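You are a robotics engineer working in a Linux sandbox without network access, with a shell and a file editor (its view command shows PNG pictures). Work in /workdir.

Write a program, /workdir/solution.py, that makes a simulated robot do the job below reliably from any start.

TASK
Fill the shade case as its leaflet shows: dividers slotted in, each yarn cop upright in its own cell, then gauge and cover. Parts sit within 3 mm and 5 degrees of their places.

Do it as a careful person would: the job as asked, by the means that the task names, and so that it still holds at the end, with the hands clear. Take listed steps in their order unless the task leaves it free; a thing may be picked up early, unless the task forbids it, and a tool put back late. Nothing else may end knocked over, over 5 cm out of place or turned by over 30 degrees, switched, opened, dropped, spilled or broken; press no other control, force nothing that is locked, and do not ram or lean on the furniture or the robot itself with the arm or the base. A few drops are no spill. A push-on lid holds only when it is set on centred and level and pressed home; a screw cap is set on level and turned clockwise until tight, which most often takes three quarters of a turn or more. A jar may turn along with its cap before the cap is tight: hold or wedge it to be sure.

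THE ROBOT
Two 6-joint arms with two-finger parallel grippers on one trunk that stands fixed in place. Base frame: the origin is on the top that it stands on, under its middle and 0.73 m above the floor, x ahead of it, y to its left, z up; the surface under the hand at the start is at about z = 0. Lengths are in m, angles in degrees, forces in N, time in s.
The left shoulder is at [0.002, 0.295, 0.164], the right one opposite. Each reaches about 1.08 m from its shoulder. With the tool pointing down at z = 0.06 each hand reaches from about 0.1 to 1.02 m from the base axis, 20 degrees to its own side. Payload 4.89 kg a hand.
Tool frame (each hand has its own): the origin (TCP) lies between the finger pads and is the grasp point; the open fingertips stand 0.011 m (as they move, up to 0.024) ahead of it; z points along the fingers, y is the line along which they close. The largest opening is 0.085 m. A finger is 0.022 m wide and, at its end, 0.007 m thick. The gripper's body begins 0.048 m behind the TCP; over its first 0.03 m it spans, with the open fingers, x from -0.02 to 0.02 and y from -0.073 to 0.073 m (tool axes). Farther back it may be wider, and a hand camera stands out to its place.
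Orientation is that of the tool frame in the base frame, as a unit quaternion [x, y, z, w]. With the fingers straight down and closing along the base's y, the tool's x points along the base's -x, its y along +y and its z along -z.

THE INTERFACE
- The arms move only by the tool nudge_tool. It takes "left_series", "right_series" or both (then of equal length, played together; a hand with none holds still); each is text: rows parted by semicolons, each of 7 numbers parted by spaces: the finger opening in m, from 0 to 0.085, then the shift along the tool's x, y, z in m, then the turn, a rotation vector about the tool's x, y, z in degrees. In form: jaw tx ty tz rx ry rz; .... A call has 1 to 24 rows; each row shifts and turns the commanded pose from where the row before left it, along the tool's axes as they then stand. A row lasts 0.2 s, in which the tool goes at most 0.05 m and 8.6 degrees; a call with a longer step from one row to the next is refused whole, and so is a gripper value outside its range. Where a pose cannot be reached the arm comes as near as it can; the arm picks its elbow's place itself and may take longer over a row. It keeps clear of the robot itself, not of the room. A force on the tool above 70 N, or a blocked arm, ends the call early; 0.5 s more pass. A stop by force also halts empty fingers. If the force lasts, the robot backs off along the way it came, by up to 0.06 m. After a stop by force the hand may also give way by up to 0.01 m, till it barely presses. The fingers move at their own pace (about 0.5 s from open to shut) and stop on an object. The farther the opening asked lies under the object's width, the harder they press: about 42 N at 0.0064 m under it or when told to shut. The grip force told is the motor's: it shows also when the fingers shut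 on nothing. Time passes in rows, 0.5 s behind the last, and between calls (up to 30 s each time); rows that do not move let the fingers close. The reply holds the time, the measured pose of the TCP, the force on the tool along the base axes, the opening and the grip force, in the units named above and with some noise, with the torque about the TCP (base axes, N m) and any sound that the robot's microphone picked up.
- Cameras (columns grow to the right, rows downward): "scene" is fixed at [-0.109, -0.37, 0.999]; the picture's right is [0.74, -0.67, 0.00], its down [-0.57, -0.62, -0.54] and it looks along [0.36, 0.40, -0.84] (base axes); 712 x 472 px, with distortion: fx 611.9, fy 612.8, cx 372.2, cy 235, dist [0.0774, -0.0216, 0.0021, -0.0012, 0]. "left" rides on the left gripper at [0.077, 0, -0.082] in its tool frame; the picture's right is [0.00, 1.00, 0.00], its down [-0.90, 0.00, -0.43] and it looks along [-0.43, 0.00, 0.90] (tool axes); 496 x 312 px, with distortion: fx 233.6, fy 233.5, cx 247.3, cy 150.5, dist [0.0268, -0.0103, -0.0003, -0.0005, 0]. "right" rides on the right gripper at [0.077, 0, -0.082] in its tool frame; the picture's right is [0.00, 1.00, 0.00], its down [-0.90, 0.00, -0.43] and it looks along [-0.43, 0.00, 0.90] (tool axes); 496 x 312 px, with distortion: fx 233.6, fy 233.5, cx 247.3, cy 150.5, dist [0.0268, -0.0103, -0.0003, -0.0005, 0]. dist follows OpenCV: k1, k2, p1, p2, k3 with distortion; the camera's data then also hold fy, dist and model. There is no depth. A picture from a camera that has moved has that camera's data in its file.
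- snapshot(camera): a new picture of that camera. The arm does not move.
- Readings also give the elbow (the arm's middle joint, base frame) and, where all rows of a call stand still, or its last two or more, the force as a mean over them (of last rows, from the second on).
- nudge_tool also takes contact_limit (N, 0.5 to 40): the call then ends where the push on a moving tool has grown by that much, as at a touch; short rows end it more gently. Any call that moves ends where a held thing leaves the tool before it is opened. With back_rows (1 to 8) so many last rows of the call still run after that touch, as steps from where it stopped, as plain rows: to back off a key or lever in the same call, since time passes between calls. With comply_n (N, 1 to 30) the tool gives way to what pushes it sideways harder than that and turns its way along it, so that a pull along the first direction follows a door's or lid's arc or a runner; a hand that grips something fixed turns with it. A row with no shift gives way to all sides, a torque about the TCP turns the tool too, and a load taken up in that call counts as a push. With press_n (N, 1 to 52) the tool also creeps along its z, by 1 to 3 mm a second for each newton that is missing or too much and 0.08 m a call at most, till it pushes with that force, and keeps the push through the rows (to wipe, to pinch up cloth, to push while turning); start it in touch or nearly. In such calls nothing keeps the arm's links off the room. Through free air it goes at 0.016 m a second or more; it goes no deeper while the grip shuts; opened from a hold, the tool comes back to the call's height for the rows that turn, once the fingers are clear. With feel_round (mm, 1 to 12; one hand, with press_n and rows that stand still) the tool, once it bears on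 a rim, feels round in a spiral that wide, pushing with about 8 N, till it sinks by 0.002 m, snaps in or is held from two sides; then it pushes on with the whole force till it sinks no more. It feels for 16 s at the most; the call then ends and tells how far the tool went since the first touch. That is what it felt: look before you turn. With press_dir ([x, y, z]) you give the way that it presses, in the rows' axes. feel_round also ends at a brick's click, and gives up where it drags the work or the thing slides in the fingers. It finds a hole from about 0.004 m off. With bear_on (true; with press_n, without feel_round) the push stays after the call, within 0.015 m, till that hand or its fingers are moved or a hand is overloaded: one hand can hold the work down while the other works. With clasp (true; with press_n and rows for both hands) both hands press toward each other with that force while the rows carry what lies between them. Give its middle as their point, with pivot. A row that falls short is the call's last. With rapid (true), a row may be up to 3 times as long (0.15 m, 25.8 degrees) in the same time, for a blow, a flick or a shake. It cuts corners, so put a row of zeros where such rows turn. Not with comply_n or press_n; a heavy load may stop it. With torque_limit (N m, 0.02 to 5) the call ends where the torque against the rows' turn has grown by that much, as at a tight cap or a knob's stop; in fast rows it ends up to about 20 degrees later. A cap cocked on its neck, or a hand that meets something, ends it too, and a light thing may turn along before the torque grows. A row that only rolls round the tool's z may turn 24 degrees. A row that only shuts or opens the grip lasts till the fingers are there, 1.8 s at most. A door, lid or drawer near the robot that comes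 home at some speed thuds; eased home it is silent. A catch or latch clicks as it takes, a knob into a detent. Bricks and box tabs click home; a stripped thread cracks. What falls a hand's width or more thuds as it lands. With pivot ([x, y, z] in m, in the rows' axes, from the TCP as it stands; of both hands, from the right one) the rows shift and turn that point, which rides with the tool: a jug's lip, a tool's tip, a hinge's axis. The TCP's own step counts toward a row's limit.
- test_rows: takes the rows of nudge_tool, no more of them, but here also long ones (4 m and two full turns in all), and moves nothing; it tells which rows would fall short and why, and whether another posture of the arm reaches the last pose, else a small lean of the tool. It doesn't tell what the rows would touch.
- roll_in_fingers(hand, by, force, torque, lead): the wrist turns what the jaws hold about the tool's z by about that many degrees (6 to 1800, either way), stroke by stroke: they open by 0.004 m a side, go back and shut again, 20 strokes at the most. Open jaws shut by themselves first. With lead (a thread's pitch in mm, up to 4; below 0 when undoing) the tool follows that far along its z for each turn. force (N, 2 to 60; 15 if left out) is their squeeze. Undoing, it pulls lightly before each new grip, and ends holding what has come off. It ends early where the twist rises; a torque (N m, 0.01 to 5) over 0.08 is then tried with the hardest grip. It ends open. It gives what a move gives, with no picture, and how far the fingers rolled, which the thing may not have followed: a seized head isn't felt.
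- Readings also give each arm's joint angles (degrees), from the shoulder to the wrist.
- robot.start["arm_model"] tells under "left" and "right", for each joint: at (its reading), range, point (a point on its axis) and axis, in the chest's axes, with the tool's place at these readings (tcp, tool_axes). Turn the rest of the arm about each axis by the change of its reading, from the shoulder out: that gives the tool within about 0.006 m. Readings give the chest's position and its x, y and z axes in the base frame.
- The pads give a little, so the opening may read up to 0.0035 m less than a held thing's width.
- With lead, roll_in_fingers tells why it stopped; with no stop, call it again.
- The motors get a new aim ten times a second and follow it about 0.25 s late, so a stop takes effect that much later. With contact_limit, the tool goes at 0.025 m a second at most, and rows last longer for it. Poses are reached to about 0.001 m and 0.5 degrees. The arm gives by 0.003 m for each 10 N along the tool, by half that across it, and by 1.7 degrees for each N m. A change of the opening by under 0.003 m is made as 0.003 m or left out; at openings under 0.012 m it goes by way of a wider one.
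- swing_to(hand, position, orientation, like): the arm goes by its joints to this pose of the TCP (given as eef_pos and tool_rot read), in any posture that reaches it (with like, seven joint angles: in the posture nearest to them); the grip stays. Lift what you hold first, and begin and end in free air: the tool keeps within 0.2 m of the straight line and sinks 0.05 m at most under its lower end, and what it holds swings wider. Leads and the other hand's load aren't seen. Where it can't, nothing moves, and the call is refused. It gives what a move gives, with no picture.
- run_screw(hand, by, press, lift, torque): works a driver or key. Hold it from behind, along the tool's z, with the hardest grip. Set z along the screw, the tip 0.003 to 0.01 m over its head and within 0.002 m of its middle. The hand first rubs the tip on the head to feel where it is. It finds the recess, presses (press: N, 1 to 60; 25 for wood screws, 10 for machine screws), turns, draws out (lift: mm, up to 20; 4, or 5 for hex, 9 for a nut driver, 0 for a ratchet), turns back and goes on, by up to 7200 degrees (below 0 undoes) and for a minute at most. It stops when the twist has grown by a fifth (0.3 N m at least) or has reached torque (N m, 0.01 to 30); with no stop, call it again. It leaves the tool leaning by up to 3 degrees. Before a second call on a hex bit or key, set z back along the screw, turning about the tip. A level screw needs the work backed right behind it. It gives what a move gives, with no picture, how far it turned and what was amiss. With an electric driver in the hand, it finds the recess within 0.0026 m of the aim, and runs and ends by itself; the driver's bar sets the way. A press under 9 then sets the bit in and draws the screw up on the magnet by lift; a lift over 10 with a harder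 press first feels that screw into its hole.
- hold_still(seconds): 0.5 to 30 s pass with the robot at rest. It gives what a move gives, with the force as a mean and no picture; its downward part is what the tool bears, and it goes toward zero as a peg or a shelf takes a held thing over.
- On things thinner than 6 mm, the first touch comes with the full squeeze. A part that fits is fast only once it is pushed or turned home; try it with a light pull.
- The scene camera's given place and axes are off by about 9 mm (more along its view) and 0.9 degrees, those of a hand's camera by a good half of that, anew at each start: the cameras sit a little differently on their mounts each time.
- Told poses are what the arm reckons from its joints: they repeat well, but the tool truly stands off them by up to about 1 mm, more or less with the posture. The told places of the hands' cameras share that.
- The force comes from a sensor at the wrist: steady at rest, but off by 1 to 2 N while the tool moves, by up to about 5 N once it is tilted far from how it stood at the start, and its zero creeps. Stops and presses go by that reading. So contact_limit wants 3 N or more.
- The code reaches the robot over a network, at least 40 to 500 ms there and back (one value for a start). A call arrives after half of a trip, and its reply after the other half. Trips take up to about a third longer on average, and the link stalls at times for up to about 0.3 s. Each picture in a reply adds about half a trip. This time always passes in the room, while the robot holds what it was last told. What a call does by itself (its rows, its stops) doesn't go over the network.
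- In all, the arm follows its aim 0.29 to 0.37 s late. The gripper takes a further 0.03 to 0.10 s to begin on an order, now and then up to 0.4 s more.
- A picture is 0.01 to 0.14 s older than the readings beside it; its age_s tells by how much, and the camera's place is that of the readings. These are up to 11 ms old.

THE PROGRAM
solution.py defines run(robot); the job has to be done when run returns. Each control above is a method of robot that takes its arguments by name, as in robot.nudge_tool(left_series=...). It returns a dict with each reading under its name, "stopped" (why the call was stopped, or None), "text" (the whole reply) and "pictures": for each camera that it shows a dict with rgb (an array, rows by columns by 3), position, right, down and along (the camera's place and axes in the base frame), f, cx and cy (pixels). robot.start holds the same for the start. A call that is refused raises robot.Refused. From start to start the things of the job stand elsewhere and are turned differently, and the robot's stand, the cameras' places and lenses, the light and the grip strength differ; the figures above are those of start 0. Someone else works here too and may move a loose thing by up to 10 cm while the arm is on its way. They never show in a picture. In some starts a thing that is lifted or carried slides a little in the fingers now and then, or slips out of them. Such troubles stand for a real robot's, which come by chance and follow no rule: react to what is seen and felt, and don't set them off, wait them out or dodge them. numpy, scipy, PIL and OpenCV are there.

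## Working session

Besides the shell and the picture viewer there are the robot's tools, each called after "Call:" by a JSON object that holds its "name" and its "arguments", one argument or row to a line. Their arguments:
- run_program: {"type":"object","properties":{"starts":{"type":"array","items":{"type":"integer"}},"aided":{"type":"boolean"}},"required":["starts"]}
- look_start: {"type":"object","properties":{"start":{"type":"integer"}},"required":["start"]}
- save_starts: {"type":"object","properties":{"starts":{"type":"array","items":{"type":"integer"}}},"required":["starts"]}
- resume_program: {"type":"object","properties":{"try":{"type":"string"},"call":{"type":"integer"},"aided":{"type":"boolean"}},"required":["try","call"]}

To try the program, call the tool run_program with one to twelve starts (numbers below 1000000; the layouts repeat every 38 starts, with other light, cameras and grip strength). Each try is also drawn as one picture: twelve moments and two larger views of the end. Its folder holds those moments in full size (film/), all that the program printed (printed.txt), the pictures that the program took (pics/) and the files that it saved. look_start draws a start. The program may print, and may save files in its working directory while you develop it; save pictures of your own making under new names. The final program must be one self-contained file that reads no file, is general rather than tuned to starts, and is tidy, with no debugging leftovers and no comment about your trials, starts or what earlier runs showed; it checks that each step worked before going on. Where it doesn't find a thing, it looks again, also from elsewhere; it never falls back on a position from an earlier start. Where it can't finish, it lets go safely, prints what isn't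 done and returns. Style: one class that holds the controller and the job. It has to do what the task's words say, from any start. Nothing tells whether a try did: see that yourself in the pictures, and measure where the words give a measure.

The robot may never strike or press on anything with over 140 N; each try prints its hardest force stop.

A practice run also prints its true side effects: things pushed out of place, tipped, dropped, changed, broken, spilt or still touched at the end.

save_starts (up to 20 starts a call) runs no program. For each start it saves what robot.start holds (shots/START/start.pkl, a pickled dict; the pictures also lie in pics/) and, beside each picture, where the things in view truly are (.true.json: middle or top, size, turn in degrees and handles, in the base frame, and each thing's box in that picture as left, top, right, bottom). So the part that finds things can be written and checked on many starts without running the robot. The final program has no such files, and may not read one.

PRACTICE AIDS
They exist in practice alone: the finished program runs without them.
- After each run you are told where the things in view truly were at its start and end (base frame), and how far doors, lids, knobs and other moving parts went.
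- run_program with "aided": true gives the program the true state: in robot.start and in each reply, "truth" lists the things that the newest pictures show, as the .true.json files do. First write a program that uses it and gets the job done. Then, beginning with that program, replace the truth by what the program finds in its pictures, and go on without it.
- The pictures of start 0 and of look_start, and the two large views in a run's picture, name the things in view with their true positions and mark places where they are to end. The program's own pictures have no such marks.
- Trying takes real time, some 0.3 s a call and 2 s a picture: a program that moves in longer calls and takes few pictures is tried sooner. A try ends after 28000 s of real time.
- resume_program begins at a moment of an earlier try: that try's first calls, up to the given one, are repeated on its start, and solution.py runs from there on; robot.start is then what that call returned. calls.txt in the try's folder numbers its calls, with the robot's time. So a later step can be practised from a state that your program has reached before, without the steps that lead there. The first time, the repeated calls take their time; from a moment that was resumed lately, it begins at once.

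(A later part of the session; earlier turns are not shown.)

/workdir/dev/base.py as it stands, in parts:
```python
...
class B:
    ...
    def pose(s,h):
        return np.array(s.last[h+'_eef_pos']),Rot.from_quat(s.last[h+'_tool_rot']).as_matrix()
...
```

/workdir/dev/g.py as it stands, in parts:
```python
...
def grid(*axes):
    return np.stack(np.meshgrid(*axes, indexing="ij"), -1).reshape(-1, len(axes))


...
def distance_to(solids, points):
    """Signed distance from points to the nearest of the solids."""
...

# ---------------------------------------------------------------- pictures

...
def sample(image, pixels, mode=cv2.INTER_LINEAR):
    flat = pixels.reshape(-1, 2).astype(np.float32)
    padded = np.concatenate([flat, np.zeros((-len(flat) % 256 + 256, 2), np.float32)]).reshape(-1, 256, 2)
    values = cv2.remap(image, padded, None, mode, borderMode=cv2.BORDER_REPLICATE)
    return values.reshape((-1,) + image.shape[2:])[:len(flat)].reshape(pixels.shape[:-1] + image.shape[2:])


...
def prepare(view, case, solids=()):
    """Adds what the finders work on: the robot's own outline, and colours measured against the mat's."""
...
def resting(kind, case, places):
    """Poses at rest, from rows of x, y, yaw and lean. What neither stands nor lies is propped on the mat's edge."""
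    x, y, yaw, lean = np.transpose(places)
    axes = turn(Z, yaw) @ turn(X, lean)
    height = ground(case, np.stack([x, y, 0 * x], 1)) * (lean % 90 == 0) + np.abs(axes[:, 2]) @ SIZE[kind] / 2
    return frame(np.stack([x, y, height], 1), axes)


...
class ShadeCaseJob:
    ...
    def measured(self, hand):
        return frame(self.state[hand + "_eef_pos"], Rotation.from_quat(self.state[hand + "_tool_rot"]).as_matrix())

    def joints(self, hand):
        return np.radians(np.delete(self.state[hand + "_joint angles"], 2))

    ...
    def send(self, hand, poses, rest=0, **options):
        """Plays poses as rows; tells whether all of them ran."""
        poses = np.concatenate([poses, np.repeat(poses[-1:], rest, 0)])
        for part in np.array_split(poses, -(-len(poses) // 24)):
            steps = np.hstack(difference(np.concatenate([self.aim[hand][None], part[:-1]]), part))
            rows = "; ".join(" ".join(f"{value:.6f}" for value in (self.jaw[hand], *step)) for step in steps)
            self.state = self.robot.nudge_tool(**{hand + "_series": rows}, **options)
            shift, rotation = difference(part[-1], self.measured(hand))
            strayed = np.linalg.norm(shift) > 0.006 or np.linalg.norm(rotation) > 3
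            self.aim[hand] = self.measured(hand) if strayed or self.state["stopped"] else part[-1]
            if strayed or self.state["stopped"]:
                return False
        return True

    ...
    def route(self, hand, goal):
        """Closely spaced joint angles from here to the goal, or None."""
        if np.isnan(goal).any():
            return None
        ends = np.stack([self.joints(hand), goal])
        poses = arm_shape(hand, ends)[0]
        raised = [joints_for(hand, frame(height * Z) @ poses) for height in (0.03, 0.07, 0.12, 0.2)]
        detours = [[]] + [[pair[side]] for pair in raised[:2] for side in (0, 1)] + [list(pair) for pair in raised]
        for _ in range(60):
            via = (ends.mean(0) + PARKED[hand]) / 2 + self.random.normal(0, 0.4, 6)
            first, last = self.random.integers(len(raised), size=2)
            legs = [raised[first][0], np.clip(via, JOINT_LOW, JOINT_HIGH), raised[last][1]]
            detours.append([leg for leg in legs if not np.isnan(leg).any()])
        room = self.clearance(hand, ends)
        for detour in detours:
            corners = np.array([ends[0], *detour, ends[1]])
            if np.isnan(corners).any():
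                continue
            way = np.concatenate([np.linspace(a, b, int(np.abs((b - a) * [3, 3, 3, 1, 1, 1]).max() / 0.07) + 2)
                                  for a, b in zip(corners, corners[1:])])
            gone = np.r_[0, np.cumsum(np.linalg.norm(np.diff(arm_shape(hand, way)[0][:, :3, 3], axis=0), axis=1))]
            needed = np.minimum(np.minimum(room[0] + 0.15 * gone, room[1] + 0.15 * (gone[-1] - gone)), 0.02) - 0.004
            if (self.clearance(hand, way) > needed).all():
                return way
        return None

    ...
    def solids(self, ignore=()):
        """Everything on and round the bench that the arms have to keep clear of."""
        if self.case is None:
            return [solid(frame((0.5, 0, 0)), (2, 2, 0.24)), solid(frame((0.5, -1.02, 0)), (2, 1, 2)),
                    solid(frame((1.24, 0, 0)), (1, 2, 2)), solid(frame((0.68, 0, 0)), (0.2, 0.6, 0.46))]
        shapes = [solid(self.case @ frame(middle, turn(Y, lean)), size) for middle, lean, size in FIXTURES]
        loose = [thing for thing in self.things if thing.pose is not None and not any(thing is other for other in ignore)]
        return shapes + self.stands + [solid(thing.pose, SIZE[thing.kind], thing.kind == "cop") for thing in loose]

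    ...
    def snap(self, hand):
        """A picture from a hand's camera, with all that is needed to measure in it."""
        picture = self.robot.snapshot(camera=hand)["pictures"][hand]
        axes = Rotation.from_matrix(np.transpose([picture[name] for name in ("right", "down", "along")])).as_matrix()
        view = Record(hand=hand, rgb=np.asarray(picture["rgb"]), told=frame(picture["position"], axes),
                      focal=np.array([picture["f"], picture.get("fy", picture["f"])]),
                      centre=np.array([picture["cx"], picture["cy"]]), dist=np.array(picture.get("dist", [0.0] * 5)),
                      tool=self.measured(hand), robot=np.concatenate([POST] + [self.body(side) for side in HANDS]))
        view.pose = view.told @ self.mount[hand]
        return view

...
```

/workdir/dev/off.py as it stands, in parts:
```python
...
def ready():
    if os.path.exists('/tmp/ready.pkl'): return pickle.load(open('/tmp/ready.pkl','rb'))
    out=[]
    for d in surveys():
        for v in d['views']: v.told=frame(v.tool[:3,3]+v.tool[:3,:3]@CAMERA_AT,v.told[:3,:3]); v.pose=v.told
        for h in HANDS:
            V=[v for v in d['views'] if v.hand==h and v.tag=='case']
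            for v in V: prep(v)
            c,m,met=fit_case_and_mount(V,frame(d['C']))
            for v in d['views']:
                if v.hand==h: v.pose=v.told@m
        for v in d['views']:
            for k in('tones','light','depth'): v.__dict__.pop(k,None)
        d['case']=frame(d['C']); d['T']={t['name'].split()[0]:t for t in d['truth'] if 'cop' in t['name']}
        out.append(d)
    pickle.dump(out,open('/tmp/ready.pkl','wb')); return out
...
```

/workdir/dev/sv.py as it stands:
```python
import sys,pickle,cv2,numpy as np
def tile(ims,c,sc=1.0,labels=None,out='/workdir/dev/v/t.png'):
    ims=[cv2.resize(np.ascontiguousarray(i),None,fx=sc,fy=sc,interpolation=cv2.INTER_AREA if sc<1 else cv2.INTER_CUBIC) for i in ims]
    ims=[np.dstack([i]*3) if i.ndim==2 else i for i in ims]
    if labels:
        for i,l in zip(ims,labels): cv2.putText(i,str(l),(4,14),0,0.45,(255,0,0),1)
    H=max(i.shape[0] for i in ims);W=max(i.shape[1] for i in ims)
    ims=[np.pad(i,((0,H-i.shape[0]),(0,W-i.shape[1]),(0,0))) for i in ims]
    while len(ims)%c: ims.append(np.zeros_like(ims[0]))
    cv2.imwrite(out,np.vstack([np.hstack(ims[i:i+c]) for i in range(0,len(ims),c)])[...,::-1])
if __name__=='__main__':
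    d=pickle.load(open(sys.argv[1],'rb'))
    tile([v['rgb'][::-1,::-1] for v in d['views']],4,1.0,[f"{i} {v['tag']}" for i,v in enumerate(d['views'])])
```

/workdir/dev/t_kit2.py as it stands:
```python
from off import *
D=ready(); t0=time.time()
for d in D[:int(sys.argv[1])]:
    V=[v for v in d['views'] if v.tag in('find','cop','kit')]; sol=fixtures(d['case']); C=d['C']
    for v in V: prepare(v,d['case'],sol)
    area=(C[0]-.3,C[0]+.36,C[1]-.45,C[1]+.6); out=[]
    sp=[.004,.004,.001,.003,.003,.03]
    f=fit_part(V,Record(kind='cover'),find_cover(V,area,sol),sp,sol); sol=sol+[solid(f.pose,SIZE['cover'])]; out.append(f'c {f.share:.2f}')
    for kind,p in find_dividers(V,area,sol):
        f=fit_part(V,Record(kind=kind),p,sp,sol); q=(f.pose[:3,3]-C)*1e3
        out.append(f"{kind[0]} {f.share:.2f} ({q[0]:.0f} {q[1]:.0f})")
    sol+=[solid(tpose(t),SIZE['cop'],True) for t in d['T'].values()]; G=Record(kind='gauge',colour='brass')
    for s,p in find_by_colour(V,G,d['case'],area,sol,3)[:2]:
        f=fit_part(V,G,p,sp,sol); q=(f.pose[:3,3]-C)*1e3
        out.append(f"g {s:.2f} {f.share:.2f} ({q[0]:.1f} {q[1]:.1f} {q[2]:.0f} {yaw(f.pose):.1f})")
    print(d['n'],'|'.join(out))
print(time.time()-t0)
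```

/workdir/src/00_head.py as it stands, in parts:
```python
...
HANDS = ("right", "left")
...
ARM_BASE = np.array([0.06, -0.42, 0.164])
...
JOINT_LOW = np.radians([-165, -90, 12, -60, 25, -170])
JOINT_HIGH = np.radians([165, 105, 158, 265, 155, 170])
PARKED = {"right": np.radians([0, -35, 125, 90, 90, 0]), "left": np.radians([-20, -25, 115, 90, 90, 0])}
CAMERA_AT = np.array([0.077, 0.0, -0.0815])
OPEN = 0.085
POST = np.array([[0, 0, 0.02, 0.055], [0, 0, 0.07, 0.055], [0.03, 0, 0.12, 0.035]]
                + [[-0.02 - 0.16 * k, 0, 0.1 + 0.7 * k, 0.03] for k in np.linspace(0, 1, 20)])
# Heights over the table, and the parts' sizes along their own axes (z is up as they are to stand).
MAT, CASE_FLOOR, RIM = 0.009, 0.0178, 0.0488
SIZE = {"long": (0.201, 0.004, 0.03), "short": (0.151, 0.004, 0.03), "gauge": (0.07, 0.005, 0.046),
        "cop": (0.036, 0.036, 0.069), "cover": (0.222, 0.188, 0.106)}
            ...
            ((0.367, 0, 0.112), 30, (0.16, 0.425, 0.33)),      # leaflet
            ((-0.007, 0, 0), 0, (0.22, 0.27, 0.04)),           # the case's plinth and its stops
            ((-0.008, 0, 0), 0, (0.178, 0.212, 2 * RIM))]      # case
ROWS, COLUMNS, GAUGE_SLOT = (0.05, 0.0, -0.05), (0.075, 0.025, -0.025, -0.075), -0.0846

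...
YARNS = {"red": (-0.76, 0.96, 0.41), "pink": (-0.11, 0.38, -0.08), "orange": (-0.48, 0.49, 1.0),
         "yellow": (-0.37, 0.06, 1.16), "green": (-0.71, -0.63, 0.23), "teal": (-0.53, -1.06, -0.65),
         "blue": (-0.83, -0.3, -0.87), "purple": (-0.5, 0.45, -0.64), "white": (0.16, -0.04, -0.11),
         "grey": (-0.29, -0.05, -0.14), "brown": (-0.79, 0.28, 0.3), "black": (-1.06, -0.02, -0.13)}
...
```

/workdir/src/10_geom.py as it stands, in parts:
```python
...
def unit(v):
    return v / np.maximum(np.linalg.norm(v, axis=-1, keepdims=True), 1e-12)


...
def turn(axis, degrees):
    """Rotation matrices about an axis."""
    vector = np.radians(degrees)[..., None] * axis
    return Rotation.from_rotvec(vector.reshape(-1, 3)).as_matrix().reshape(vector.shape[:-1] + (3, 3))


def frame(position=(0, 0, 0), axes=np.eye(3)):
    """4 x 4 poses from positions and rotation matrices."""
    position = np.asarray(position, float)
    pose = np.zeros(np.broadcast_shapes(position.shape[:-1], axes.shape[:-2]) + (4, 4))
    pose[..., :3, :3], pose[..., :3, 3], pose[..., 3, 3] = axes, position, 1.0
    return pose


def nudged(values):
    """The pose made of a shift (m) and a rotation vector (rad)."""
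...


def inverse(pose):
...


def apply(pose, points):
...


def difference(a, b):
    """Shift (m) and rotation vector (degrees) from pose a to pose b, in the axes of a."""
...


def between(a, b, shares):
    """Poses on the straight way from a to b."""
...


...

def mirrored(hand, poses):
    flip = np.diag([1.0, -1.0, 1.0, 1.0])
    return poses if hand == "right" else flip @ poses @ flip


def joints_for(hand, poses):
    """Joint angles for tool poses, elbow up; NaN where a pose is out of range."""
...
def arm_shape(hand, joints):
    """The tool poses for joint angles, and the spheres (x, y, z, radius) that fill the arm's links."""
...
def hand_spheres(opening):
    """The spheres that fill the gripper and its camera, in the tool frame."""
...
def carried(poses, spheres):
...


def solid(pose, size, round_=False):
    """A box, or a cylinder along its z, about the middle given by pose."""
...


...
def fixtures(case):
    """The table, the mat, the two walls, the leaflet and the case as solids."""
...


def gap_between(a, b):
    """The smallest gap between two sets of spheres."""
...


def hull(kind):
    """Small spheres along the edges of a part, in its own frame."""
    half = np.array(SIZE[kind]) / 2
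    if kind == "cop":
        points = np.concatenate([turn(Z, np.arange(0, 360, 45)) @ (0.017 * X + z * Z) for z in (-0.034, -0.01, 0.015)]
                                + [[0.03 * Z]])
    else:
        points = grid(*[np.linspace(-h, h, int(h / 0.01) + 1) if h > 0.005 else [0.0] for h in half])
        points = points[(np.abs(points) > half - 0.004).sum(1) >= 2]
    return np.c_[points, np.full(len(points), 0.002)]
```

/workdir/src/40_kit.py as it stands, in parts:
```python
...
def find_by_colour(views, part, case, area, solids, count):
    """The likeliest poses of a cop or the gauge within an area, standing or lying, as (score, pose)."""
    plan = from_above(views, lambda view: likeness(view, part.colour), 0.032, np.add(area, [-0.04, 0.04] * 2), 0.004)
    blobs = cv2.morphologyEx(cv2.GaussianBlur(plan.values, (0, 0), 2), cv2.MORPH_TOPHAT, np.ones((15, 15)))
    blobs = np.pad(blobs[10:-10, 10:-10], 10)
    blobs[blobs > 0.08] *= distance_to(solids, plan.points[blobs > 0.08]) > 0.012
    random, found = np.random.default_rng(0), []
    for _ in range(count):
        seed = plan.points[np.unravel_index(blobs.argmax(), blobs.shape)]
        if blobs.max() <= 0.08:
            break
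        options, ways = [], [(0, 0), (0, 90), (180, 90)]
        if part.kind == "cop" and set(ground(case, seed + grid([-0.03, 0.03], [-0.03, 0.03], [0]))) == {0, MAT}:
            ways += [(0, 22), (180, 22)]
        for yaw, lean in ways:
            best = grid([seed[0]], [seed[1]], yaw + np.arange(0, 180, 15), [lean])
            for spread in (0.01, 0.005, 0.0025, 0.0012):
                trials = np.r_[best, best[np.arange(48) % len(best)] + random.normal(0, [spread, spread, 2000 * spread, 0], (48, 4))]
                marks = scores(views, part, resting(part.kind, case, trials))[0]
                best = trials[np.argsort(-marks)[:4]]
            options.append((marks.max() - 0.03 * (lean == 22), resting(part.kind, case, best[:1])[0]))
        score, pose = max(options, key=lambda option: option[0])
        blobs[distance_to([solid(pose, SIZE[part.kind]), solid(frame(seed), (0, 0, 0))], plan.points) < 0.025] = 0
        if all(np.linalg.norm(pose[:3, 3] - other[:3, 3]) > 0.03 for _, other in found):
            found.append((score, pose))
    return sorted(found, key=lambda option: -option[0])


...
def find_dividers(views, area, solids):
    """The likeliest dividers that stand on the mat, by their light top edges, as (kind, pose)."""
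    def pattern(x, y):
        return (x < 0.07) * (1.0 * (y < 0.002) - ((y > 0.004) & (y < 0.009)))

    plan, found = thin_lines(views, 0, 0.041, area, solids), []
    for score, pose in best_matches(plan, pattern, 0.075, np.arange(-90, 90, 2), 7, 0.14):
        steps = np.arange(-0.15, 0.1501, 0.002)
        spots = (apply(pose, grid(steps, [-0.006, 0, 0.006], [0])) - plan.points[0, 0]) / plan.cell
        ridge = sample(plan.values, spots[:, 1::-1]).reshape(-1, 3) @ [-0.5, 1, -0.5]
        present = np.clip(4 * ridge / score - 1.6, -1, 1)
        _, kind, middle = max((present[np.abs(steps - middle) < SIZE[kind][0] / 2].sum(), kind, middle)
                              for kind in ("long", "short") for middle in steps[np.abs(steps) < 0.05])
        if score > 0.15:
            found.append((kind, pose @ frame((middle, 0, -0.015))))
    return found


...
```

```bash
cd /workdir && python - <<'E'
s=open('src/40_kit.py').read()
s=s.replace("plan.points[blobs > 0.08]) > 0.012","plan.points[blobs > 0.08]) > (0.012 if part.kind == \"cop\" else 0.03)")
s=s.replace('''grid(steps, [-0.006, 0, 0.006], [0])) - plan.points[0, 0]) / plan.cell
        ridge = sample(plan.values, spots[:, 1::-1]).reshape(-1, 3) @ [-0.5, 1, -0.5]
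        present = np.clip(4 * ridge / score - 1.6, -1, 1)''','''grid(steps, [-0.007, -0.002, 0, 0.002, 0.007], [0])) - plan.points[0, 0]) / plan.cell
        values = sample(plan.values, spots[:, 1::-1]).reshape(-1, 5)
        present = np.clip(4 * (values[:, 1:4].max(1) - values[:, ::4].mean(1)) / score - 1.8, -1, 1)''')
s=s.replace("if score > 0.15:","if score > 0.15 and distance_to(solids, pose[:3, 3]) > 0.005:")
open('src/40_kit.py','w').write(s)
s=open('dev/t_kit2.py').read()
s=s.replace("sol,3)[:2]:","sol,4):").replace("""        out.append(f"g {s""","""        if f.share>.3: out.append(f"g {s""").replace("""        out.append(f"{kind[0]} {f.share:.2f} ({q[0]:.0f} {q[1]:.0f})")""","""        out.append(f"{kind[0]} {f.share:.2f}"+(f" {q[1]:.0f}" if q[1]>0 else ''))""")
open('dev/t_kit2.py','w').write(s)
E
cd dev && python t_kit2.py 16
```

```text
0 c 0.66|s 0.98|s 0.94|s 0.96|l 0.77 280|l 0.84 280|g 0.56 0.60 (-26.8 300.2 33 91.6)
2 c 0.87|s 1.00|s 0.97|s 1.00|l 0.95 281|l 0.95 281|g 0.60 0.81 (-25.7 300.8 33 90.4)
5 c 0.87|s 0.98|s 0.96|s 1.00|l 0.98 280|l 0.95 279|s 0.54|g 0.61 0.69 (-25.3 299.6 32 91.5)
6 c 0.77|s 1.00|s 1.00|s 0.98|l 0.95 280|l 0.99 280|g 0.60 0.85 (-26.4 299.4 33 90.7)
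12 c 0.67|s 0.84|s 0.81|s 0.80|l 0.79 280|l 0.79 280|g 0.44 0.77 (-26.4 299.4 32 90.2)
13 c 0.89|s 1.00|s 0.99|s 0.97|l 0.96 280|l 0.97 280|g 0.34 0.74 (-25.7 309.2 33 89.7)
14 c 0.68|s 0.88|s 0.91|s 0.92|s 0.81 254|l 0.67 280|g 0.47 0.74 (-26.1 299.9 33 90.3)
19 c 0.84|s 0.93|s 0.95|s 0.93|l 0.98 279|l 0.97 280|s 0.29|g 0.45 0.78 (-25.5 298.8 33 90.8)
20 c 0.86|s 1.00|s 0.99|s 0.99|l 0.93 280|l 0.98 280|g 0.57 0.72 (-25.8 300.2 33 91.0)
21 c 0.88|s 0.97|s 0.99|s 0.99|l 0.94 280|l 0.99 280|g 0.47 0.94 (-26.5 299.7 32 90.6)
23 c 0.94|s 0.98|s 1.00|s 0.98|l 1.00 280|l 0.98 280|g 0.69 0.82 (-25.8 299.6 33 91.3)
28 c 0.75|s 0.96|s 0.98|s 0.96|l 0.77 279|l 0.78 280|g 0.53 0.69 (-25.5 298.7 33 90.3)
29 c 0.74|s 0.99|s 1.00|s 0.99|l 0.92 280|l 0.97 281|g 0.56 0.68 (-26.0 300.2 33 89.8)
32 c 0.71|s 1.00|s 0.98|s 1.00|l 0.91 280|l 0.92 280|g 0.56 0.70 (-25.8 300.6 34 90.1)
35 c 0.77|s 0.92|s 0.97|s 0.93|l 0.93 281|l 0.93 281|s 0.26|g 0.54 0.71 (-26.5 299.7 32 90.0)
36 c 0.70|s 0.88|s 0.87|s 0.83|l 0.82 280|l 0.83 280|g 0.47 0.80 (-26.5 299.5 32 90.2)
49.77794075012207
```

```bash
cd /workdir && python - <<'E'
s=open('src/00_head.py').read()
a=s.index('PARKED ='); b=s.index('CAMERA_AT')
s=s[:a]+'''RESTS = np.radians([(pan, *bent, 90, 0) for pan in (0, -25, 30, 60) for bent in ((-35, 115, 80), (-40, 100, 105))])
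'''+s[b:]
s=s.replace('''MAT, CASE_FLOOR, RIM = 0.009, 0.0178, 0.0488''','''MAT, CASE_FLOOR, RIM, CLEAR = 0.009, 0.0178, 0.0488, 0.105''')
a=s.index("            ((-0.007, 0, 0)"); b=s.index('ROWS, COLUMNS')
s=s[:a]+'''            ((-0.007, 0, 0), 0, (0.22, 0.27, 2 * CASE_FLOOR)), # the case's plinth, then its walls
            ((0.0773, 0, 0), 0, (0.0085, 0.213, 2 * RIM)), ((-0.0853, 0, 0), 0, (0.0246, 0.213, 2 * RIM)),
            ((-0.008, 0.1023, 0), 0, (0.179, 0.0086, 2 * RIM)), ((-0.008, -0.1023, 0), 0, (0.179, 0.0086, 2 * RIM))]
'''+s[b:]
open('src/00_head.py','w').write(s)
s=open('src/10_geom.py').read()
s=s.replace('''    return np.c_[points, np.full(len(points), 0.002)]''','''    return np.c_[points, np.zeros(len(points))]''').replace("Small spheres along the edges of a part","Points along the edges of a part, as spheres").replace("0.017 * X + z * Z","0.018 * X + z * Z")
open('src/10_geom.py','w').write(s)
E
cat > src/45_grips.py <<'E'


# ---------------------------------------------------------------- holding

WIDTH = {"long": 0.004, "short": 0.004, "gauge": 0.005, "cop": 0.036, "cover": 0.025}
TAKE = {"long": 0.02, "short": 0.02, "gauge": 0.02, "cop": 0.052, "cover": 0.05}
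RELEASE = {"long": 0.014, "short": 0.014, "gauge": 0.014, "cop": 0.044, "cover": 0.05}


def grips(kind):
    """The ways to hold a part, as its poses in the tool frame, and how much each is to be avoided."""
    def grip(ahead, lean, point, spin=0):
        return frame(ahead * Z, turn(Y, lean) @ turn(X, 180) @ turn(Z, spin)) @ frame(-np.array(point))

    if kind == "cop":
        ways = [(grip(0.014, lean, (0, 0, 0.0095)), abs(lean) / 40)
                for lean in (0, 12, -12, 25, -25, 40, -40, 55, -55, 70, -70, 80, -80, 95, -95, 115, -115)]
    elif kind == "cover":
        ways = [(grip(0, 0, (0, 0, 0.054), spin), 0.3 * (spin != 90)) for spin in range(0, 180, 30)]
    else:
        best, others = {"long": (0.025, (-0.035, -0.025, 0, 0.035)), "short": (0, (-0.01, 0.01)), "gauge": (0, ())}[kind]
        ways = [(grip(0.016, lean, (x, 0, SIZE[kind][2] / 2 - 0.006 + 0.002 * (kind == "gauge"))), 40 * abs(x - best) + abs(lean) / 10)
                for x in (best, *others) for lean in (0, 15, -15, 30, -30)]
    return np.array([way[0] for way in ways]), np.array([way[1] for way in ways])


def alike(kind):
    """The turns after which a part looks the same."""
    return frame(axes=turn(Z, np.arange(0, 360, 15 if kind == "cop" else 180)))


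def lowest(poses, spheres):
    """The height of the lowest point of spheres that ride on poses."""
    return (apply(poses, spheres[:, :3])[..., 2] - spheres[:, 3]).min(-1)


def way_in(kind, poses, tools):
    """For parts at poses and the tool poses that grip them: the straight way out, up to where the part is clear."""
    rise = np.maximum(-tools[..., 2, 2], 0.45)
    hover, top = ((CLEAR - low) / rise for low in (lowest(tools, hand_spheres(TAKE[kind])), lowest(poses, hull(kind))))
    hover = np.maximum(hover, 0.05)
    marks = np.stack([0 * hover, 0.2 * hover, 0.5 * hover, hover, np.maximum(top, hover)], -1)
    return tools[..., None, :, :] @ frame(-marks[..., None] * Z)


def way_out(kind, poses, tools):
    """For parts set down at poses by the tool: the way down from where they are clear, and the empty hand's way back."""
    fingers = hand_spheres(RELEASE[kind])
    back = tools @ frame(-0.045 * Z)
    rise = np.maximum(CLEAR - np.minimum(lowest(poses, hull(kind)), lowest(tools, fingers)), 0.02)[..., None]
    return np.stack([frame(rise * Z) @ tools, frame(0.3 * rise * Z) @ tools, tools, tools @ frame(-0.02 * Z), back,
                     frame(np.maximum(CLEAR + 0.01 - lowest(back, fingers), 0)[..., None] * Z) @ back], -3)


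def settled(kind, case, pose):
    """The pose at rest on the bench that is meant by a measured one, if there is one near it."""
    lean = np.degrees(np.arccos(np.clip(pose[2, 2], -1, 1)))
    level = np.cross(Z, pose[:3, 2]) if lean > 45 else pose[:3, 0]
    rest = resting(kind, case, [(*pose[:2, 3], np.degrees(np.arctan2(level[1], level[0])), 90 * (lean > 45))])[0]
    return rest if abs(lean - 90 * (lean > 45)) < 5 and abs(rest[2, 3] - pose[2, 3]) < 0.004 else pose


def misplacement(part, home):
    """How far a part is from its place: in m and in degrees."""
    shift, rotation = difference(home @ alike(part.kind), part.pose)
    if part.kind == "cop":
        return np.linalg.norm(shift[0]), np.degrees(np.arccos(np.clip(part.pose[2, 2], -1, 1)))
    return np.linalg.norm(shift[0]), np.linalg.norm(rotation, axis=1).min()


def parts_in_order():
    """The parts in the leaflet's order, each with its place in the case's frame."""
    def part(name, kind, x, y, yaw=0, colour=None):
        return Record(name=name, kind=kind, colour=colour, pose=None, last=None, grip=None, done=False,
                      home=frame((x, y, CASE_FLOOR + SIZE[kind][2] / 2), turn(Z, yaw)))

    return ([part(f"{where} long divider", "long", x, 0, 90) for where, x in (("back", 0.025), ("front", -0.025))]
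            + [part(f"{where} short divider", "short", 0, y) for where, y in (("left", 0.05), ("middle", 0), ("right", -0.05))]
            + [part(f"{colour} cop", "cop", x, y, colour=colour) for colour, (x, y) in zip(YARNS, grid(ROWS, COLUMNS))]
            + [part("gauge", "gauge", GAUGE_SLOT, 0, 90, "brass"), part("cover", "cover", -0.008, 0, 90)])
E
cat > src/50_motion.py <<'E'


class Unfinished(Exception):
    """The job cannot be carried on."""


class ShadeCaseJob:
    """Drives the two arms, keeps track of the parts on the bench and fills the case."""

    def __init__(self, robot):
        self.robot = robot
        self.state = robot.start
        self.random = np.random.default_rng(0)
        self.aim = {hand: self.measured(hand) for hand in HANDS}
        self.jaw = {hand: OPEN for hand in HANDS}
        self.held = {hand: None for hand in HANDS}
        self.rest = {hand: None for hand in HANDS}
        self.mount = {hand: np.eye(4) for hand in HANDS}
        self.case = None
        self.parts = parts_in_order()
        self.racks = []

    # ------------------------------------------------------------ moving

    def measured(self, hand):
        return frame(self.state[hand + "_eef_pos"], Rotation.from_quat(self.state[hand + "_tool_rot"]).as_matrix())

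    def joints(self, hand):
        return np.radians(np.delete(self.state[hand + "_joint angles"], 2))

    def opening(self, hand):
        return self.state[hand + "_width"]

    def send(self, hand, poses, still=0, **options):
        """Plays poses as rows, then stands still for some rows; tells whether all of them ran."""
        poses = np.concatenate([poses, np.repeat(poses[-1:], still, 0)])
        for rows in np.array_split(poses, -(-len(poses) // 24)):
            steps = np.hstack(difference(np.concatenate([self.aim[hand][None], rows[:-1]]), rows))
            text = "; ".join(" ".join(f"{value:.6f}" for value in (self.jaw[hand], *step)) for step in steps)
            self.state = self.robot.nudge_tool(**{hand + "_series": text}, **options)
            shift, rotation = difference(rows[-1], self.measured(hand))
            ended = self.state["stopped"] or np.linalg.norm(shift) > 0.008 or np.linalg.norm(rotation) > 4
            self.aim[hand], self.rest[hand] = self.measured(hand) if ended else rows[-1], None
            if ended:
                return False
        return True

    def straight(self, hand, goal, step=0.025, **options):
        shift, rotation = difference(self.aim[hand], goal)
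        count = int(max(np.linalg.norm(shift) / step, np.linalg.norm(rotation) / 6)) + 1
        return self.send(hand, between(self.aim[hand], goal, np.arange(1, count + 1) / count), **options)

    def position(self, hand, goal):
        """Takes the tool, in free air, to a pose as exactly as it goes."""
        for _ in range(3):
            if not self.straight(hand, goal, still=1):
                return False
            shift, rotation = difference(goal, self.measured(hand))
            if np.abs(shift).max() < 0.0005 and np.abs(rotation).max() < 0.3:
                break
            self.aim[hand] = self.measured(hand)
        return True

    def set_jaw(self, hand, opening):
        self.jaw[hand] = opening
        self.send(hand, self.aim[hand][None], still=1)

    def travel(self, hand, goal):
        """Takes the arm to these joint angles by a way that is clear of everything; tells whether it got there."""
        way = self.route(hand, goal)
        if way is None:
            return False
        poses = arm_shape(hand, way)[0]
        shift, rotation = difference(poses[:-1], poses[1:])
        rows = np.r_[0, np.cumsum(np.maximum(np.linalg.norm(shift, axis=1) / 0.045, np.linalg.norm(rotation, axis=1) / 8))]
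        marks = np.interp(np.linspace(0, rows[-1] + 2, int(rows[-1]) + 4)[1:], [0, 1.5, rows[-1] + 1.0, rows[-1] + 2],
                          [0, min(0.5, rows[-1] / 3), max(rows[-1] - 0.2, rows[-1] / 2), rows[-1]])
        self.aim[hand] = self.measured(hand)
        return self.send(hand, arm_shape(hand, np.stack([np.interp(marks, rows, angles) for angles in way.T], 1))[0], still=2)

    def route(self, hand, goal):
        """Closely spaced joint angles from here to the goal, or None."""
        if np.isnan(goal).any():
            return None
        ends = np.stack([self.joints(hand), goal])
        poses = arm_shape(hand, ends)[0]
        raised = [joints_for(hand, frame(height * Z) @ poses) for height in (0.03, 0.07, 0.12, 0.2)]
        detours = [[]] + [[pair[side]] for pair in raised[:2] for side in (0, 1)] + [list(pair) for pair in raised]
        for count in range(120):
            swing = self.random.normal(0, 0.35, 6)
            swing[3:] = [swing[1] + swing[2], 0, 0] + swing[3:] * (count > 30)
            via = ends.mean(0) + swing + (RESTS[0] - ends.mean(0)) * self.random.uniform(0, 0.7) * [0.3, 1, 1, 1, 1, 0]
            first, last = self.random.integers(len(raised), size=2)
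            detours.append([leg for leg in (raised[first][0], np.clip(via, JOINT_LOW, JOINT_HIGH), raised[last][1])
                            if not np.isnan(leg).any()])
        load = self.held[hand]
        spheres = hand_spheres(max(self.opening(hand), self.jaw[hand]))
        spheres = np.r_[spheres, carried(load.grip, hull(load.kind))] if load else spheres
        solids, other = self.solids(load), self.body(other_hand(hand))

        def margins(joints):
            moving, room = self.clearance(hand, joints, spheres, solids)
            return np.stack([room, gap_between(moving, other) - 0.012, (moving[..., 2] - moving[..., 3]).min(-1) - CLEAR + 0.01], 1)

        at_ends = margins(ends)
        for detour in detours:
            corners = np.array([ends[0], *detour, ends[1]])
            if np.isnan(corners).any():
                continue
            way = np.concatenate([np.linspace(a, b, int(np.abs((b - a) * [3, 3, 3, 1.5, 1.5, 1]).max() / 0.08) + 2)
                                  for a, b in zip(corners, corners[1:])])
            gone = np.r_[0, np.cumsum(np.linalg.norm(np.diff(arm_shape(hand, way)[0][:, :3, 3], axis=0), axis=1))][:, None]
            slope = np.array([0.1, 0.1, 0.5])
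            needed = np.minimum(np.minimum(at_ends[0] + slope * gone, at_ends[1] + slope * (gone[-1] - gone)), 0.015) - 0.004
            if (margins(way[::5]) > needed[::5]).all() and (margins(way) > needed).all():
                return way
        return None

    def body(self, hand, joints=None):
        """The spheres that fill an arm and its hand, as they stand or at other joint angles."""
        tool, links = arm_shape(hand, self.joints(hand) if joints is None else joints)
        return np.concatenate([links, carried(tool, hand_spheres(self.opening(hand)))])

    def clearance(self, hand, joints, spheres, solids):
        """For rows of joint angles: the spheres that move, and how far they stay from the solids, the post and the arm itself."""
        tool, links = arm_shape(hand, joints)
        moving = np.concatenate([links[:, 8:], carried(tool, spheres)], 1)
        own = gap_between(moving[:, 20:], links[:, :16]) - 0.027
        room = (distance_to(solids, moving[..., :3]) - moving[..., 3]).min(1)
        return moving, np.min([own, gap_between(moving, POST) - 0.003, room], 0)

    def solids(self, ignore=None):
        """Everything on and round the bench that the arms have to keep clear of."""
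        if self.case is None:
            return [solid(frame((0.5, 0, 0)), (2, 2, 0.24)), solid(frame((0.5, -1.02, 0)), (2, 1, 2)),
                    solid(frame((1.2, 0, 0)), (1, 2, 2)), solid(frame((0.68, 0, 0)), (0.3, 0.7, 0.6))]
        loose = [part for part in self.parts if part.pose is not None and part is not ignore]
        return fixtures(self.case) + self.racks + [solid(part.pose, SIZE[part.kind], part.kind == "cop") for part in loose]

    def rests(self, hand):
        """The places where an arm can wait, as indices into RESTS; the one where it is comes first."""
        free = self.clearance(hand, RESTS, hand_spheres(OPEN), self.solids())[1] > 0.015
        return sorted(np.flatnonzero(free), key=lambda index: index != self.rest[hand])

    def park(self, hand, rest=None):
        """Takes an arm out of the way; tells whether it got there."""
        for index in self.rests(hand) if rest is None else [rest]:
            if self.rest[hand] == index or self.travel(hand, RESTS[index]):
                self.rest[hand] = index
                return True
        return False

    def go(self, hand, pose, rest):
        """Travels to a tool pose, with the other arm waiting at that rest."""
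        other = other_hand(hand)
        return ((self.park(other, rest) or (not self.held[hand] and self.park(hand) and self.park(other, rest)))
                and self.travel(hand, joints_for(hand, pose)))

    # ------------------------------------------------------------ looking

    def snap(self, hand):
        """A picture from a hand's camera, with all that is needed to measure in it."""
        picture = self.robot.snapshot(camera=hand)["pictures"][hand]
        axes = Rotation.from_matrix(np.transpose([picture[name] for name in ("right", "down", "along")])).as_matrix()
        tool = self.measured(hand)
        view = Record(rgb=np.asarray(picture["rgb"]), told=frame(tool[:3, 3] + tool[:3, :3] @ CAMERA_AT, axes), tool=tool,
                      focal=np.array([picture["f"], picture.get("fy", picture["f"])]),
                      centre=np.array([picture["cx"], picture["cy"]]), dist=np.array(picture.get("dist", [0.0] * 5)),
                      robot=np.concatenate([POST] + [self.body(side) for side in HANDS]))
        view.pose = view.told @ self.mount[hand]
        prepare(view, self.case, self.solids()[2:] if self.case is not None else ())
        return view

    def look(self, hand, target, offset, spread=25):
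        """A picture of target, taken from as near to target + offset as the arm can put its camera, or None."""
        self.park(other_hand(hand))
        self.jaw[hand] = OPEN
        distance, wanted = np.linalg.norm(offset), -unit(np.asarray(offset, float))
        sights = unit(wanted + np.r_[np.zeros((1, 3)), self.random.normal(0, np.radians(spread) / 2, (40, 3))])
        sights, rolls = np.repeat(sights, 18, 0), np.tile(np.arange(0, 360, 20), len(sights))
        flat = unit(np.cross(sights, turn(Z, rolls) @ X))
        axes = np.stack([np.cross(flat, sights), flat, sights], -1) @ turn(Y, 30)
        joints = joints_for(hand, frame(target - distance * sights - axes @ CAMERA_AT, axes))
        cost = 4 * np.arccos(np.clip(sights @ wanted, -1, 1)) + 0.5 * np.arccos(np.clip(-axes[:, 2, 2], -1, 1)) \
            + 0.3 * np.abs(joints - self.joints(hand)).max(1)
        order = np.array([index for index in np.argsort(cost) if np.isfinite(cost[index])][:300], int)
        if not len(order):
            return None
        moving, room = self.clearance(hand, joints[order], hand_spheres(OPEN), self.solids())
        lines = target - np.linspace(0.1, 0.8, 8)[:, None] * distance * sights[order][:, None]
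        lines = np.concatenate([lines, np.full(lines.shape[:2] + (1,), 0.02)], -1)
        other = self.body(other_hand(hand))
        good = np.min([gap_between(lines, arm_shape(hand, joints[order])[1][:, :28]), gap_between(lines, other), room - 0.012,
                       gap_between(moving, other) - 0.025, (moving[..., 2] - moving[..., 3]).min(1) - CLEAR], 0) > 0
        for index in order[good][:3]:
            if self.travel(hand, joints[index]):
                return self.snap(hand)
        return None

    def looks(self, hand, sights):
        """The pictures that can be had of (target, offset) pairs."""
        return [view for view in (self.look(hand, np.array(target, float), offset) for target, offset in sights) if view]
E
python - <<'E'
s=open('/workdir/src/10_geom.py').read()
s=s.replace('''def mirrored(''','''def other_hand(hand):
    return HANDS[hand == "right"]


def mirrored(''')
open('/workdir/src/10_geom.py','w').write(s)
E
cat > src/60_plan.py <<'E'

    # ------------------------------------------------------------ planning

    def judge(self, hand, ways, opening, part, held_as=None):
        """What it costs to run the tool along each of the ways (inf if it cannot), and where the other arm waits then."""
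        shape, ways = ways.shape[:-3], ways.reshape((-1,) + ways.shape[-3:])
        joints = joints_for(hand, ways)
        costs, rests = np.full(len(ways), np.inf), np.zeros(len(ways), int)
        with np.errstate(invalid="ignore"):
            usable = np.flatnonzero(np.abs(np.diff(joints, axis=1)).max((1, 2)) < 0.9)
        solids, spheres, other = self.solids(part), hand_spheres(opening), other_hand(hand)
        room, swept = np.ones(len(usable)), np.zeros((len(usable), 0, 4))
        for step in np.argsort(ways[:, :, 2, 3].mean(0)):
            moving, margin = self.clearance(hand, joints[usable, step], spheres, solids)
            if held_as is not None and step > 0:
                load = apply(ways[usable, step] @ held_as.reshape(-1, 4, 4)[usable], hull(part.kind)[:, :3])
                margin = np.minimum(margin, distance_to(solids[2:], load).min(1) + 0.006)
            kept = margin > 0.0015
            usable, room = usable[kept], np.minimum(room, margin)[kept]
            swept = np.concatenate([swept[kept], moving[kept][:, ::2]], 1)
        for rank, rest in enumerate(self.rests(other)):
            apart = gap_between(swept, self.body(other, RESTS[rest])) - 0.015
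            cost = 250 * np.maximum(0.009 - np.minimum(room, apart), 0) + 0.3 * (rank > 0) \
                + 0.1 * np.abs(joints[usable, 0] - self.joints(hand)).max(1)
            better = (apart > 0) & (cost < costs[usable])
            costs[usable[better]], rests[usable[better]] = cost[better], rest
            usable, room, swept = (values[apart < 0.009] for values in (usable, room, swept))
        return costs.reshape(shape), rests.reshape(shape)

    def destinations(self, part, home):
        """Lists of poses that a part may be taken to, the best list first, with the costs of the single poses."""
        if home:
            poses = self.case @ part.home @ alike(part.kind)
            if part.kind == "gauge":
                poses = poses[[np.argmax(poses[:, :3, 0] @ part.facing)]]
            yield "home", poses, np.zeros(len(poses))
        if part.kind != "cop":
            return
        spots = apply(self.case, grid(np.arange(-0.13, 0.18, 0.03), np.arange(-0.39, 0.4, 0.03), [0.03]))
        free = np.minimum(distance_to(self.solids(part)[2:], spots), distance_to(self.solids(part)[2:], spots - 0.015 * Z))
        reach = np.linalg.norm(spots[:, :2] - ARM_BASE[:2], axis=1)
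        costs = 2 * np.linalg.norm(spots - part.last, axis=1) - 10 * np.minimum(free, 0.08) + self.random.uniform(0, 0.1, len(spots))
        chosen = []
        for index in np.argsort(costs):
            if free[index] > 0.045 and 0.3 < reach[index] < 0.8 and all(np.linalg.norm(spots[index] - spots[k]) > 0.07 for k in chosen):
                chosen.append(index)
        for name, lean, count in (("stand", 0, 3), ("stand", 0, 10), ("lay", 90, 4)):
            places = np.array([(*spots[index, :2], yaw, lean) for index in chosen[:count] for yaw in range(0, 360, 30)])
            if len(places):
                poses = resting("cop", self.case, places)[:, None] @ alike("cop")[[6, 18] if lean else [0]]
                yield name, poses.reshape(-1, 4, 4), np.repeat(costs[chosen[:count]] + 1, 24 if lean else 12)

    def plan_put(self, hand, part, held_as, poses, costs):
        """For each grip: the cost of the best of the poses to set the part down at, that pose, and the other arm's rest."""
        poses = np.broadcast_to(poses, (len(held_as),) + poses.shape)
        more, rests = self.judge(hand, way_out(part.kind, poses, poses @ inverse(held_as)[:, None]), RELEASE[part.kind], part)
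        best, rows = (costs + more).argmin(1), np.arange(len(held_as))
        return (costs + more)[rows, best], poses[rows, best], rests[rows, best]

    def plan(self, part, home=True):
        """The best way to take a part such that it can be set down at its place or else somewhere handier, or None."""
        held_as, dislike = grips(part.kind)
        poses = np.broadcast_to(part.pose @ alike(part.kind), (len(held_as), len(alike(part.kind)), 4, 4))
        tools = poses @ inverse(held_as)[:, None]
        takes, plans = {}, []
        for rank, (name, targets, target_costs) in enumerate(self.destinations(part, home)):
            for hand in HANDS:
                handicap = 3 * rank + 0.7 * (hand == "left")
                if plans and min(plan.cost for plan in plans) < handicap + 0.5:
                    continue
                if hand not in takes:
                    costs, rests = self.judge(hand, way_in(part.kind, poses, tools), TAKE[part.kind], part,
                                              np.broadcast_to(held_as[:, None], tools.shape))
                    steep = -tools[..., 2, 2]
                    takes[hand] = np.where(steep > 0.45, costs + 2 * np.abs(tools[..., 2, 1]), np.inf), rests
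                costs, rests = takes[hand]
                usable = np.flatnonzero(np.isfinite(costs.min(1)) & ((name != "home") | (-held_as[:, 2, 2] > 0.85)))
                if len(usable):
                    total = costs[usable].min(1) + dislike[usable] + self.plan_put(hand, part, held_as[usable], targets, target_costs)[0]
                    grip = usable[total.argmin()]
                    way = costs[grip].argmin()
                    plans.append(Record(cost=total.min() + handicap, hand=hand, to=name, rest=rests[grip, way], grip=held_as[grip],
                                        turned=alike(part.kind)[way]))
        return min((plan for plan in plans if np.isfinite(plan.cost)), key=lambda plan: plan.cost, default=None)
E
cat > dev/fake.py <<'E'
from off import *
import json
class Fake:
    """kinematic robot"""
    class Refused(Exception): pass
    def __init__(s):
        s.q={h:RESTS[0].copy() for h in HANDS}; s.w={h:OPEN for h in HANDS}; s.rows=0; s.start=s.read()
    def read(s):
        d={'stopped':None}
        for h in HANDS:
            T=arm_shape(h,s.q[h])[0]; d[h+'_eef_pos']=T[:3,3]; d[h+'_tool_rot']=Rotation.from_matrix(T[:3,:3]).as_quat(); d[h+'_joint angles']=np.insert(np.degrees(s.q[h]),2,0); d[h+'_width']=s.w[h]
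        return d
    def nudge_tool(s,**k):
        for h in HANDS:
            if h+'_series' in k:
                T=arm_shape(h,s.q[h])[0]
                for r in k[h+'_series'].split(';'):
                    v=np.array(r.split(),float); assert np.linalg.norm(v[1:4])<=.05 and np.linalg.norm(v[4:])<=8.6,v
                    T=T@nudged(np.r_[v[1:4],np.radians(v[4:])]); s.w[h]=v[0]; s.rows+=1
                    q=joints_for(h,T)
                    if not np.isnan(q).any(): s.q[h]=q
        return s.read()
def layout(n):
    T={}
    for f in glob.glob(f'/workdir/shots/{n}/pics/*.true.json'):
        for t in json.load(open(f))['things']: T[(t['name'],tuple(t['centre']))]=t
    for d in SURV:
        if d['n']==n:
            for t in d['truth']: T[(t['name'],tuple(t['centre']))]=t
    T=list(T.values()); sd=[t for t in T if 'short' in t['name']]
    C=np.array([sd[0]['centre'][0]-0.0644,max(t['centre'][1] for t in sd)+0.16,0])
    return C,T
SURV=[dict(n=d['n'],truth=d['truth']) for d in ready()]
E
cat > dev/t_plan.py <<'E'
from fake import *
t0=time.time(); from collections import Counter; cnt=Counter()
for n in eval(sys.argv[1]):
    C,T=layout(n); r=Fake(); j=ShadeCaseJob(r); j.case=frame(C); out=[]
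    for p,(x,y,z,a) in zip(j.parts[:5]+j.parts[-2:],[(-.0806,.28,.026,90),(-.1306,.28,.026,90),(.0644,-.16,.026,0),(.0644,-.2,.026,0),(.0644,-.24,.026,0),(-.0256,.3,.032,90),(.114,.275,.062,90)]): p.pose=frame(C+(x,y,z),turn(Z,a)); p.facing=Y
    for p in j.parts:
        for t in T:
            if p.kind=='cop' and t['name'].startswith(p.colour):
                p.pose=frame(t['centre'],turn(Z,t['yaw'])@turn(X,90))if t['tilt']>45 else frame(t['centre'])
                if t['tilt']>45:
                    want=(-X if abs(p.pose[0,2])>.7 else -Y)*(1 if len(sys.argv)<3 else -1)
                    if p.pose[:3,2]@want<0: p.pose=p.pose@frame(axes=turn(X,180))
                p.pose=settled('cop',j.case,p.pose)
    for p in j.parts:
        if p.pose is None: p.pose=j.case@p.home; continue
        seq=[]; p0=p.pose
        for k in range(4):
            p.last=p.pose[:3,3]; pl=j.plan(p)
            if pl is None: seq.append('NONE'); break
            h=pl.hand; pose=p.pose@pl.turned; w=way_in(p.kind,pose,pose@inverse(pl.grip)); j.jaw[h]=TAKE[p.kind]
            ok=j.go(h,w[3],pl.rest); r.q[h]=joints_for(h,w[4]); r.w[h]=j.jaw[h]=WIDTH[p.kind]; j.state=r.read(); j.held[h]=p; p.grip=pl.grip
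            for name,poses,costs in j.destinations(p,True):
                if name!=pl.to: continue
                c,t,rest=[x[0] for x in j.plan_put(h,p,pl.grip[None],poses,costs)]
                if np.isfinite(c): break
            w=way_out(p.kind,t,t@inverse(pl.grip)); ok2=j.go(h,w[0],rest); r.q[h]=joints_for(h,w[-1]); j.state=r.read(); j.held[h]=None; p.pose=settled(p.kind,j.case,t) if pl.to!='home' else t
            lean=np.degrees(np.arctan2(pl.grip[0,2],-pl.grip[2,2]))
            seq.append(f"{h[0]}{pl.to[0]}{lean:.0f}/{pl.cost:.1f}"+('' if ok else '!go')+('' if ok2 else '!put')); cnt[h[0]+pl.to]+=1
            if pl.to=='home': break
        s=' '.join(seq)
        if 'NONE' in s or '!' in s or len(seq)>2 or (len(sys.argv)>3): out.append(f"{p.name.split()[0]}({p0[0,3]:.2f},{p0[1,3]:.2f},{'lie' if p0[2,2]<.5 else 'up'}) {s}")
        p.pose=j.case@p.home
    print(n,r.rows,out,flush=True)
print(cnt,time.time()-t0)
E
cd dev && python t_plan.py "[0,2]"
```

```text
0 608 ['red(0.40,-0.41,lie) rl115/13.4 ls70/10.0 rh0/1.5', 'gauge(0.33,0.39,up) NONE']
2 660 ['yellow(0.44,-0.45,lie) rl-115/13.0 rs70/8.3 rh0/1.3', 'purple(0.12,-0.02,lie) rl-115/13.4 ls70/6.0 rh0/1.4', 'gauge(0.33,0.34,up) NONE']
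Counter({'rhome': 33, 'rlay': 3, 'lstand': 2, 'lhome': 1, 'rstand': 1}) 16.299251556396484
```

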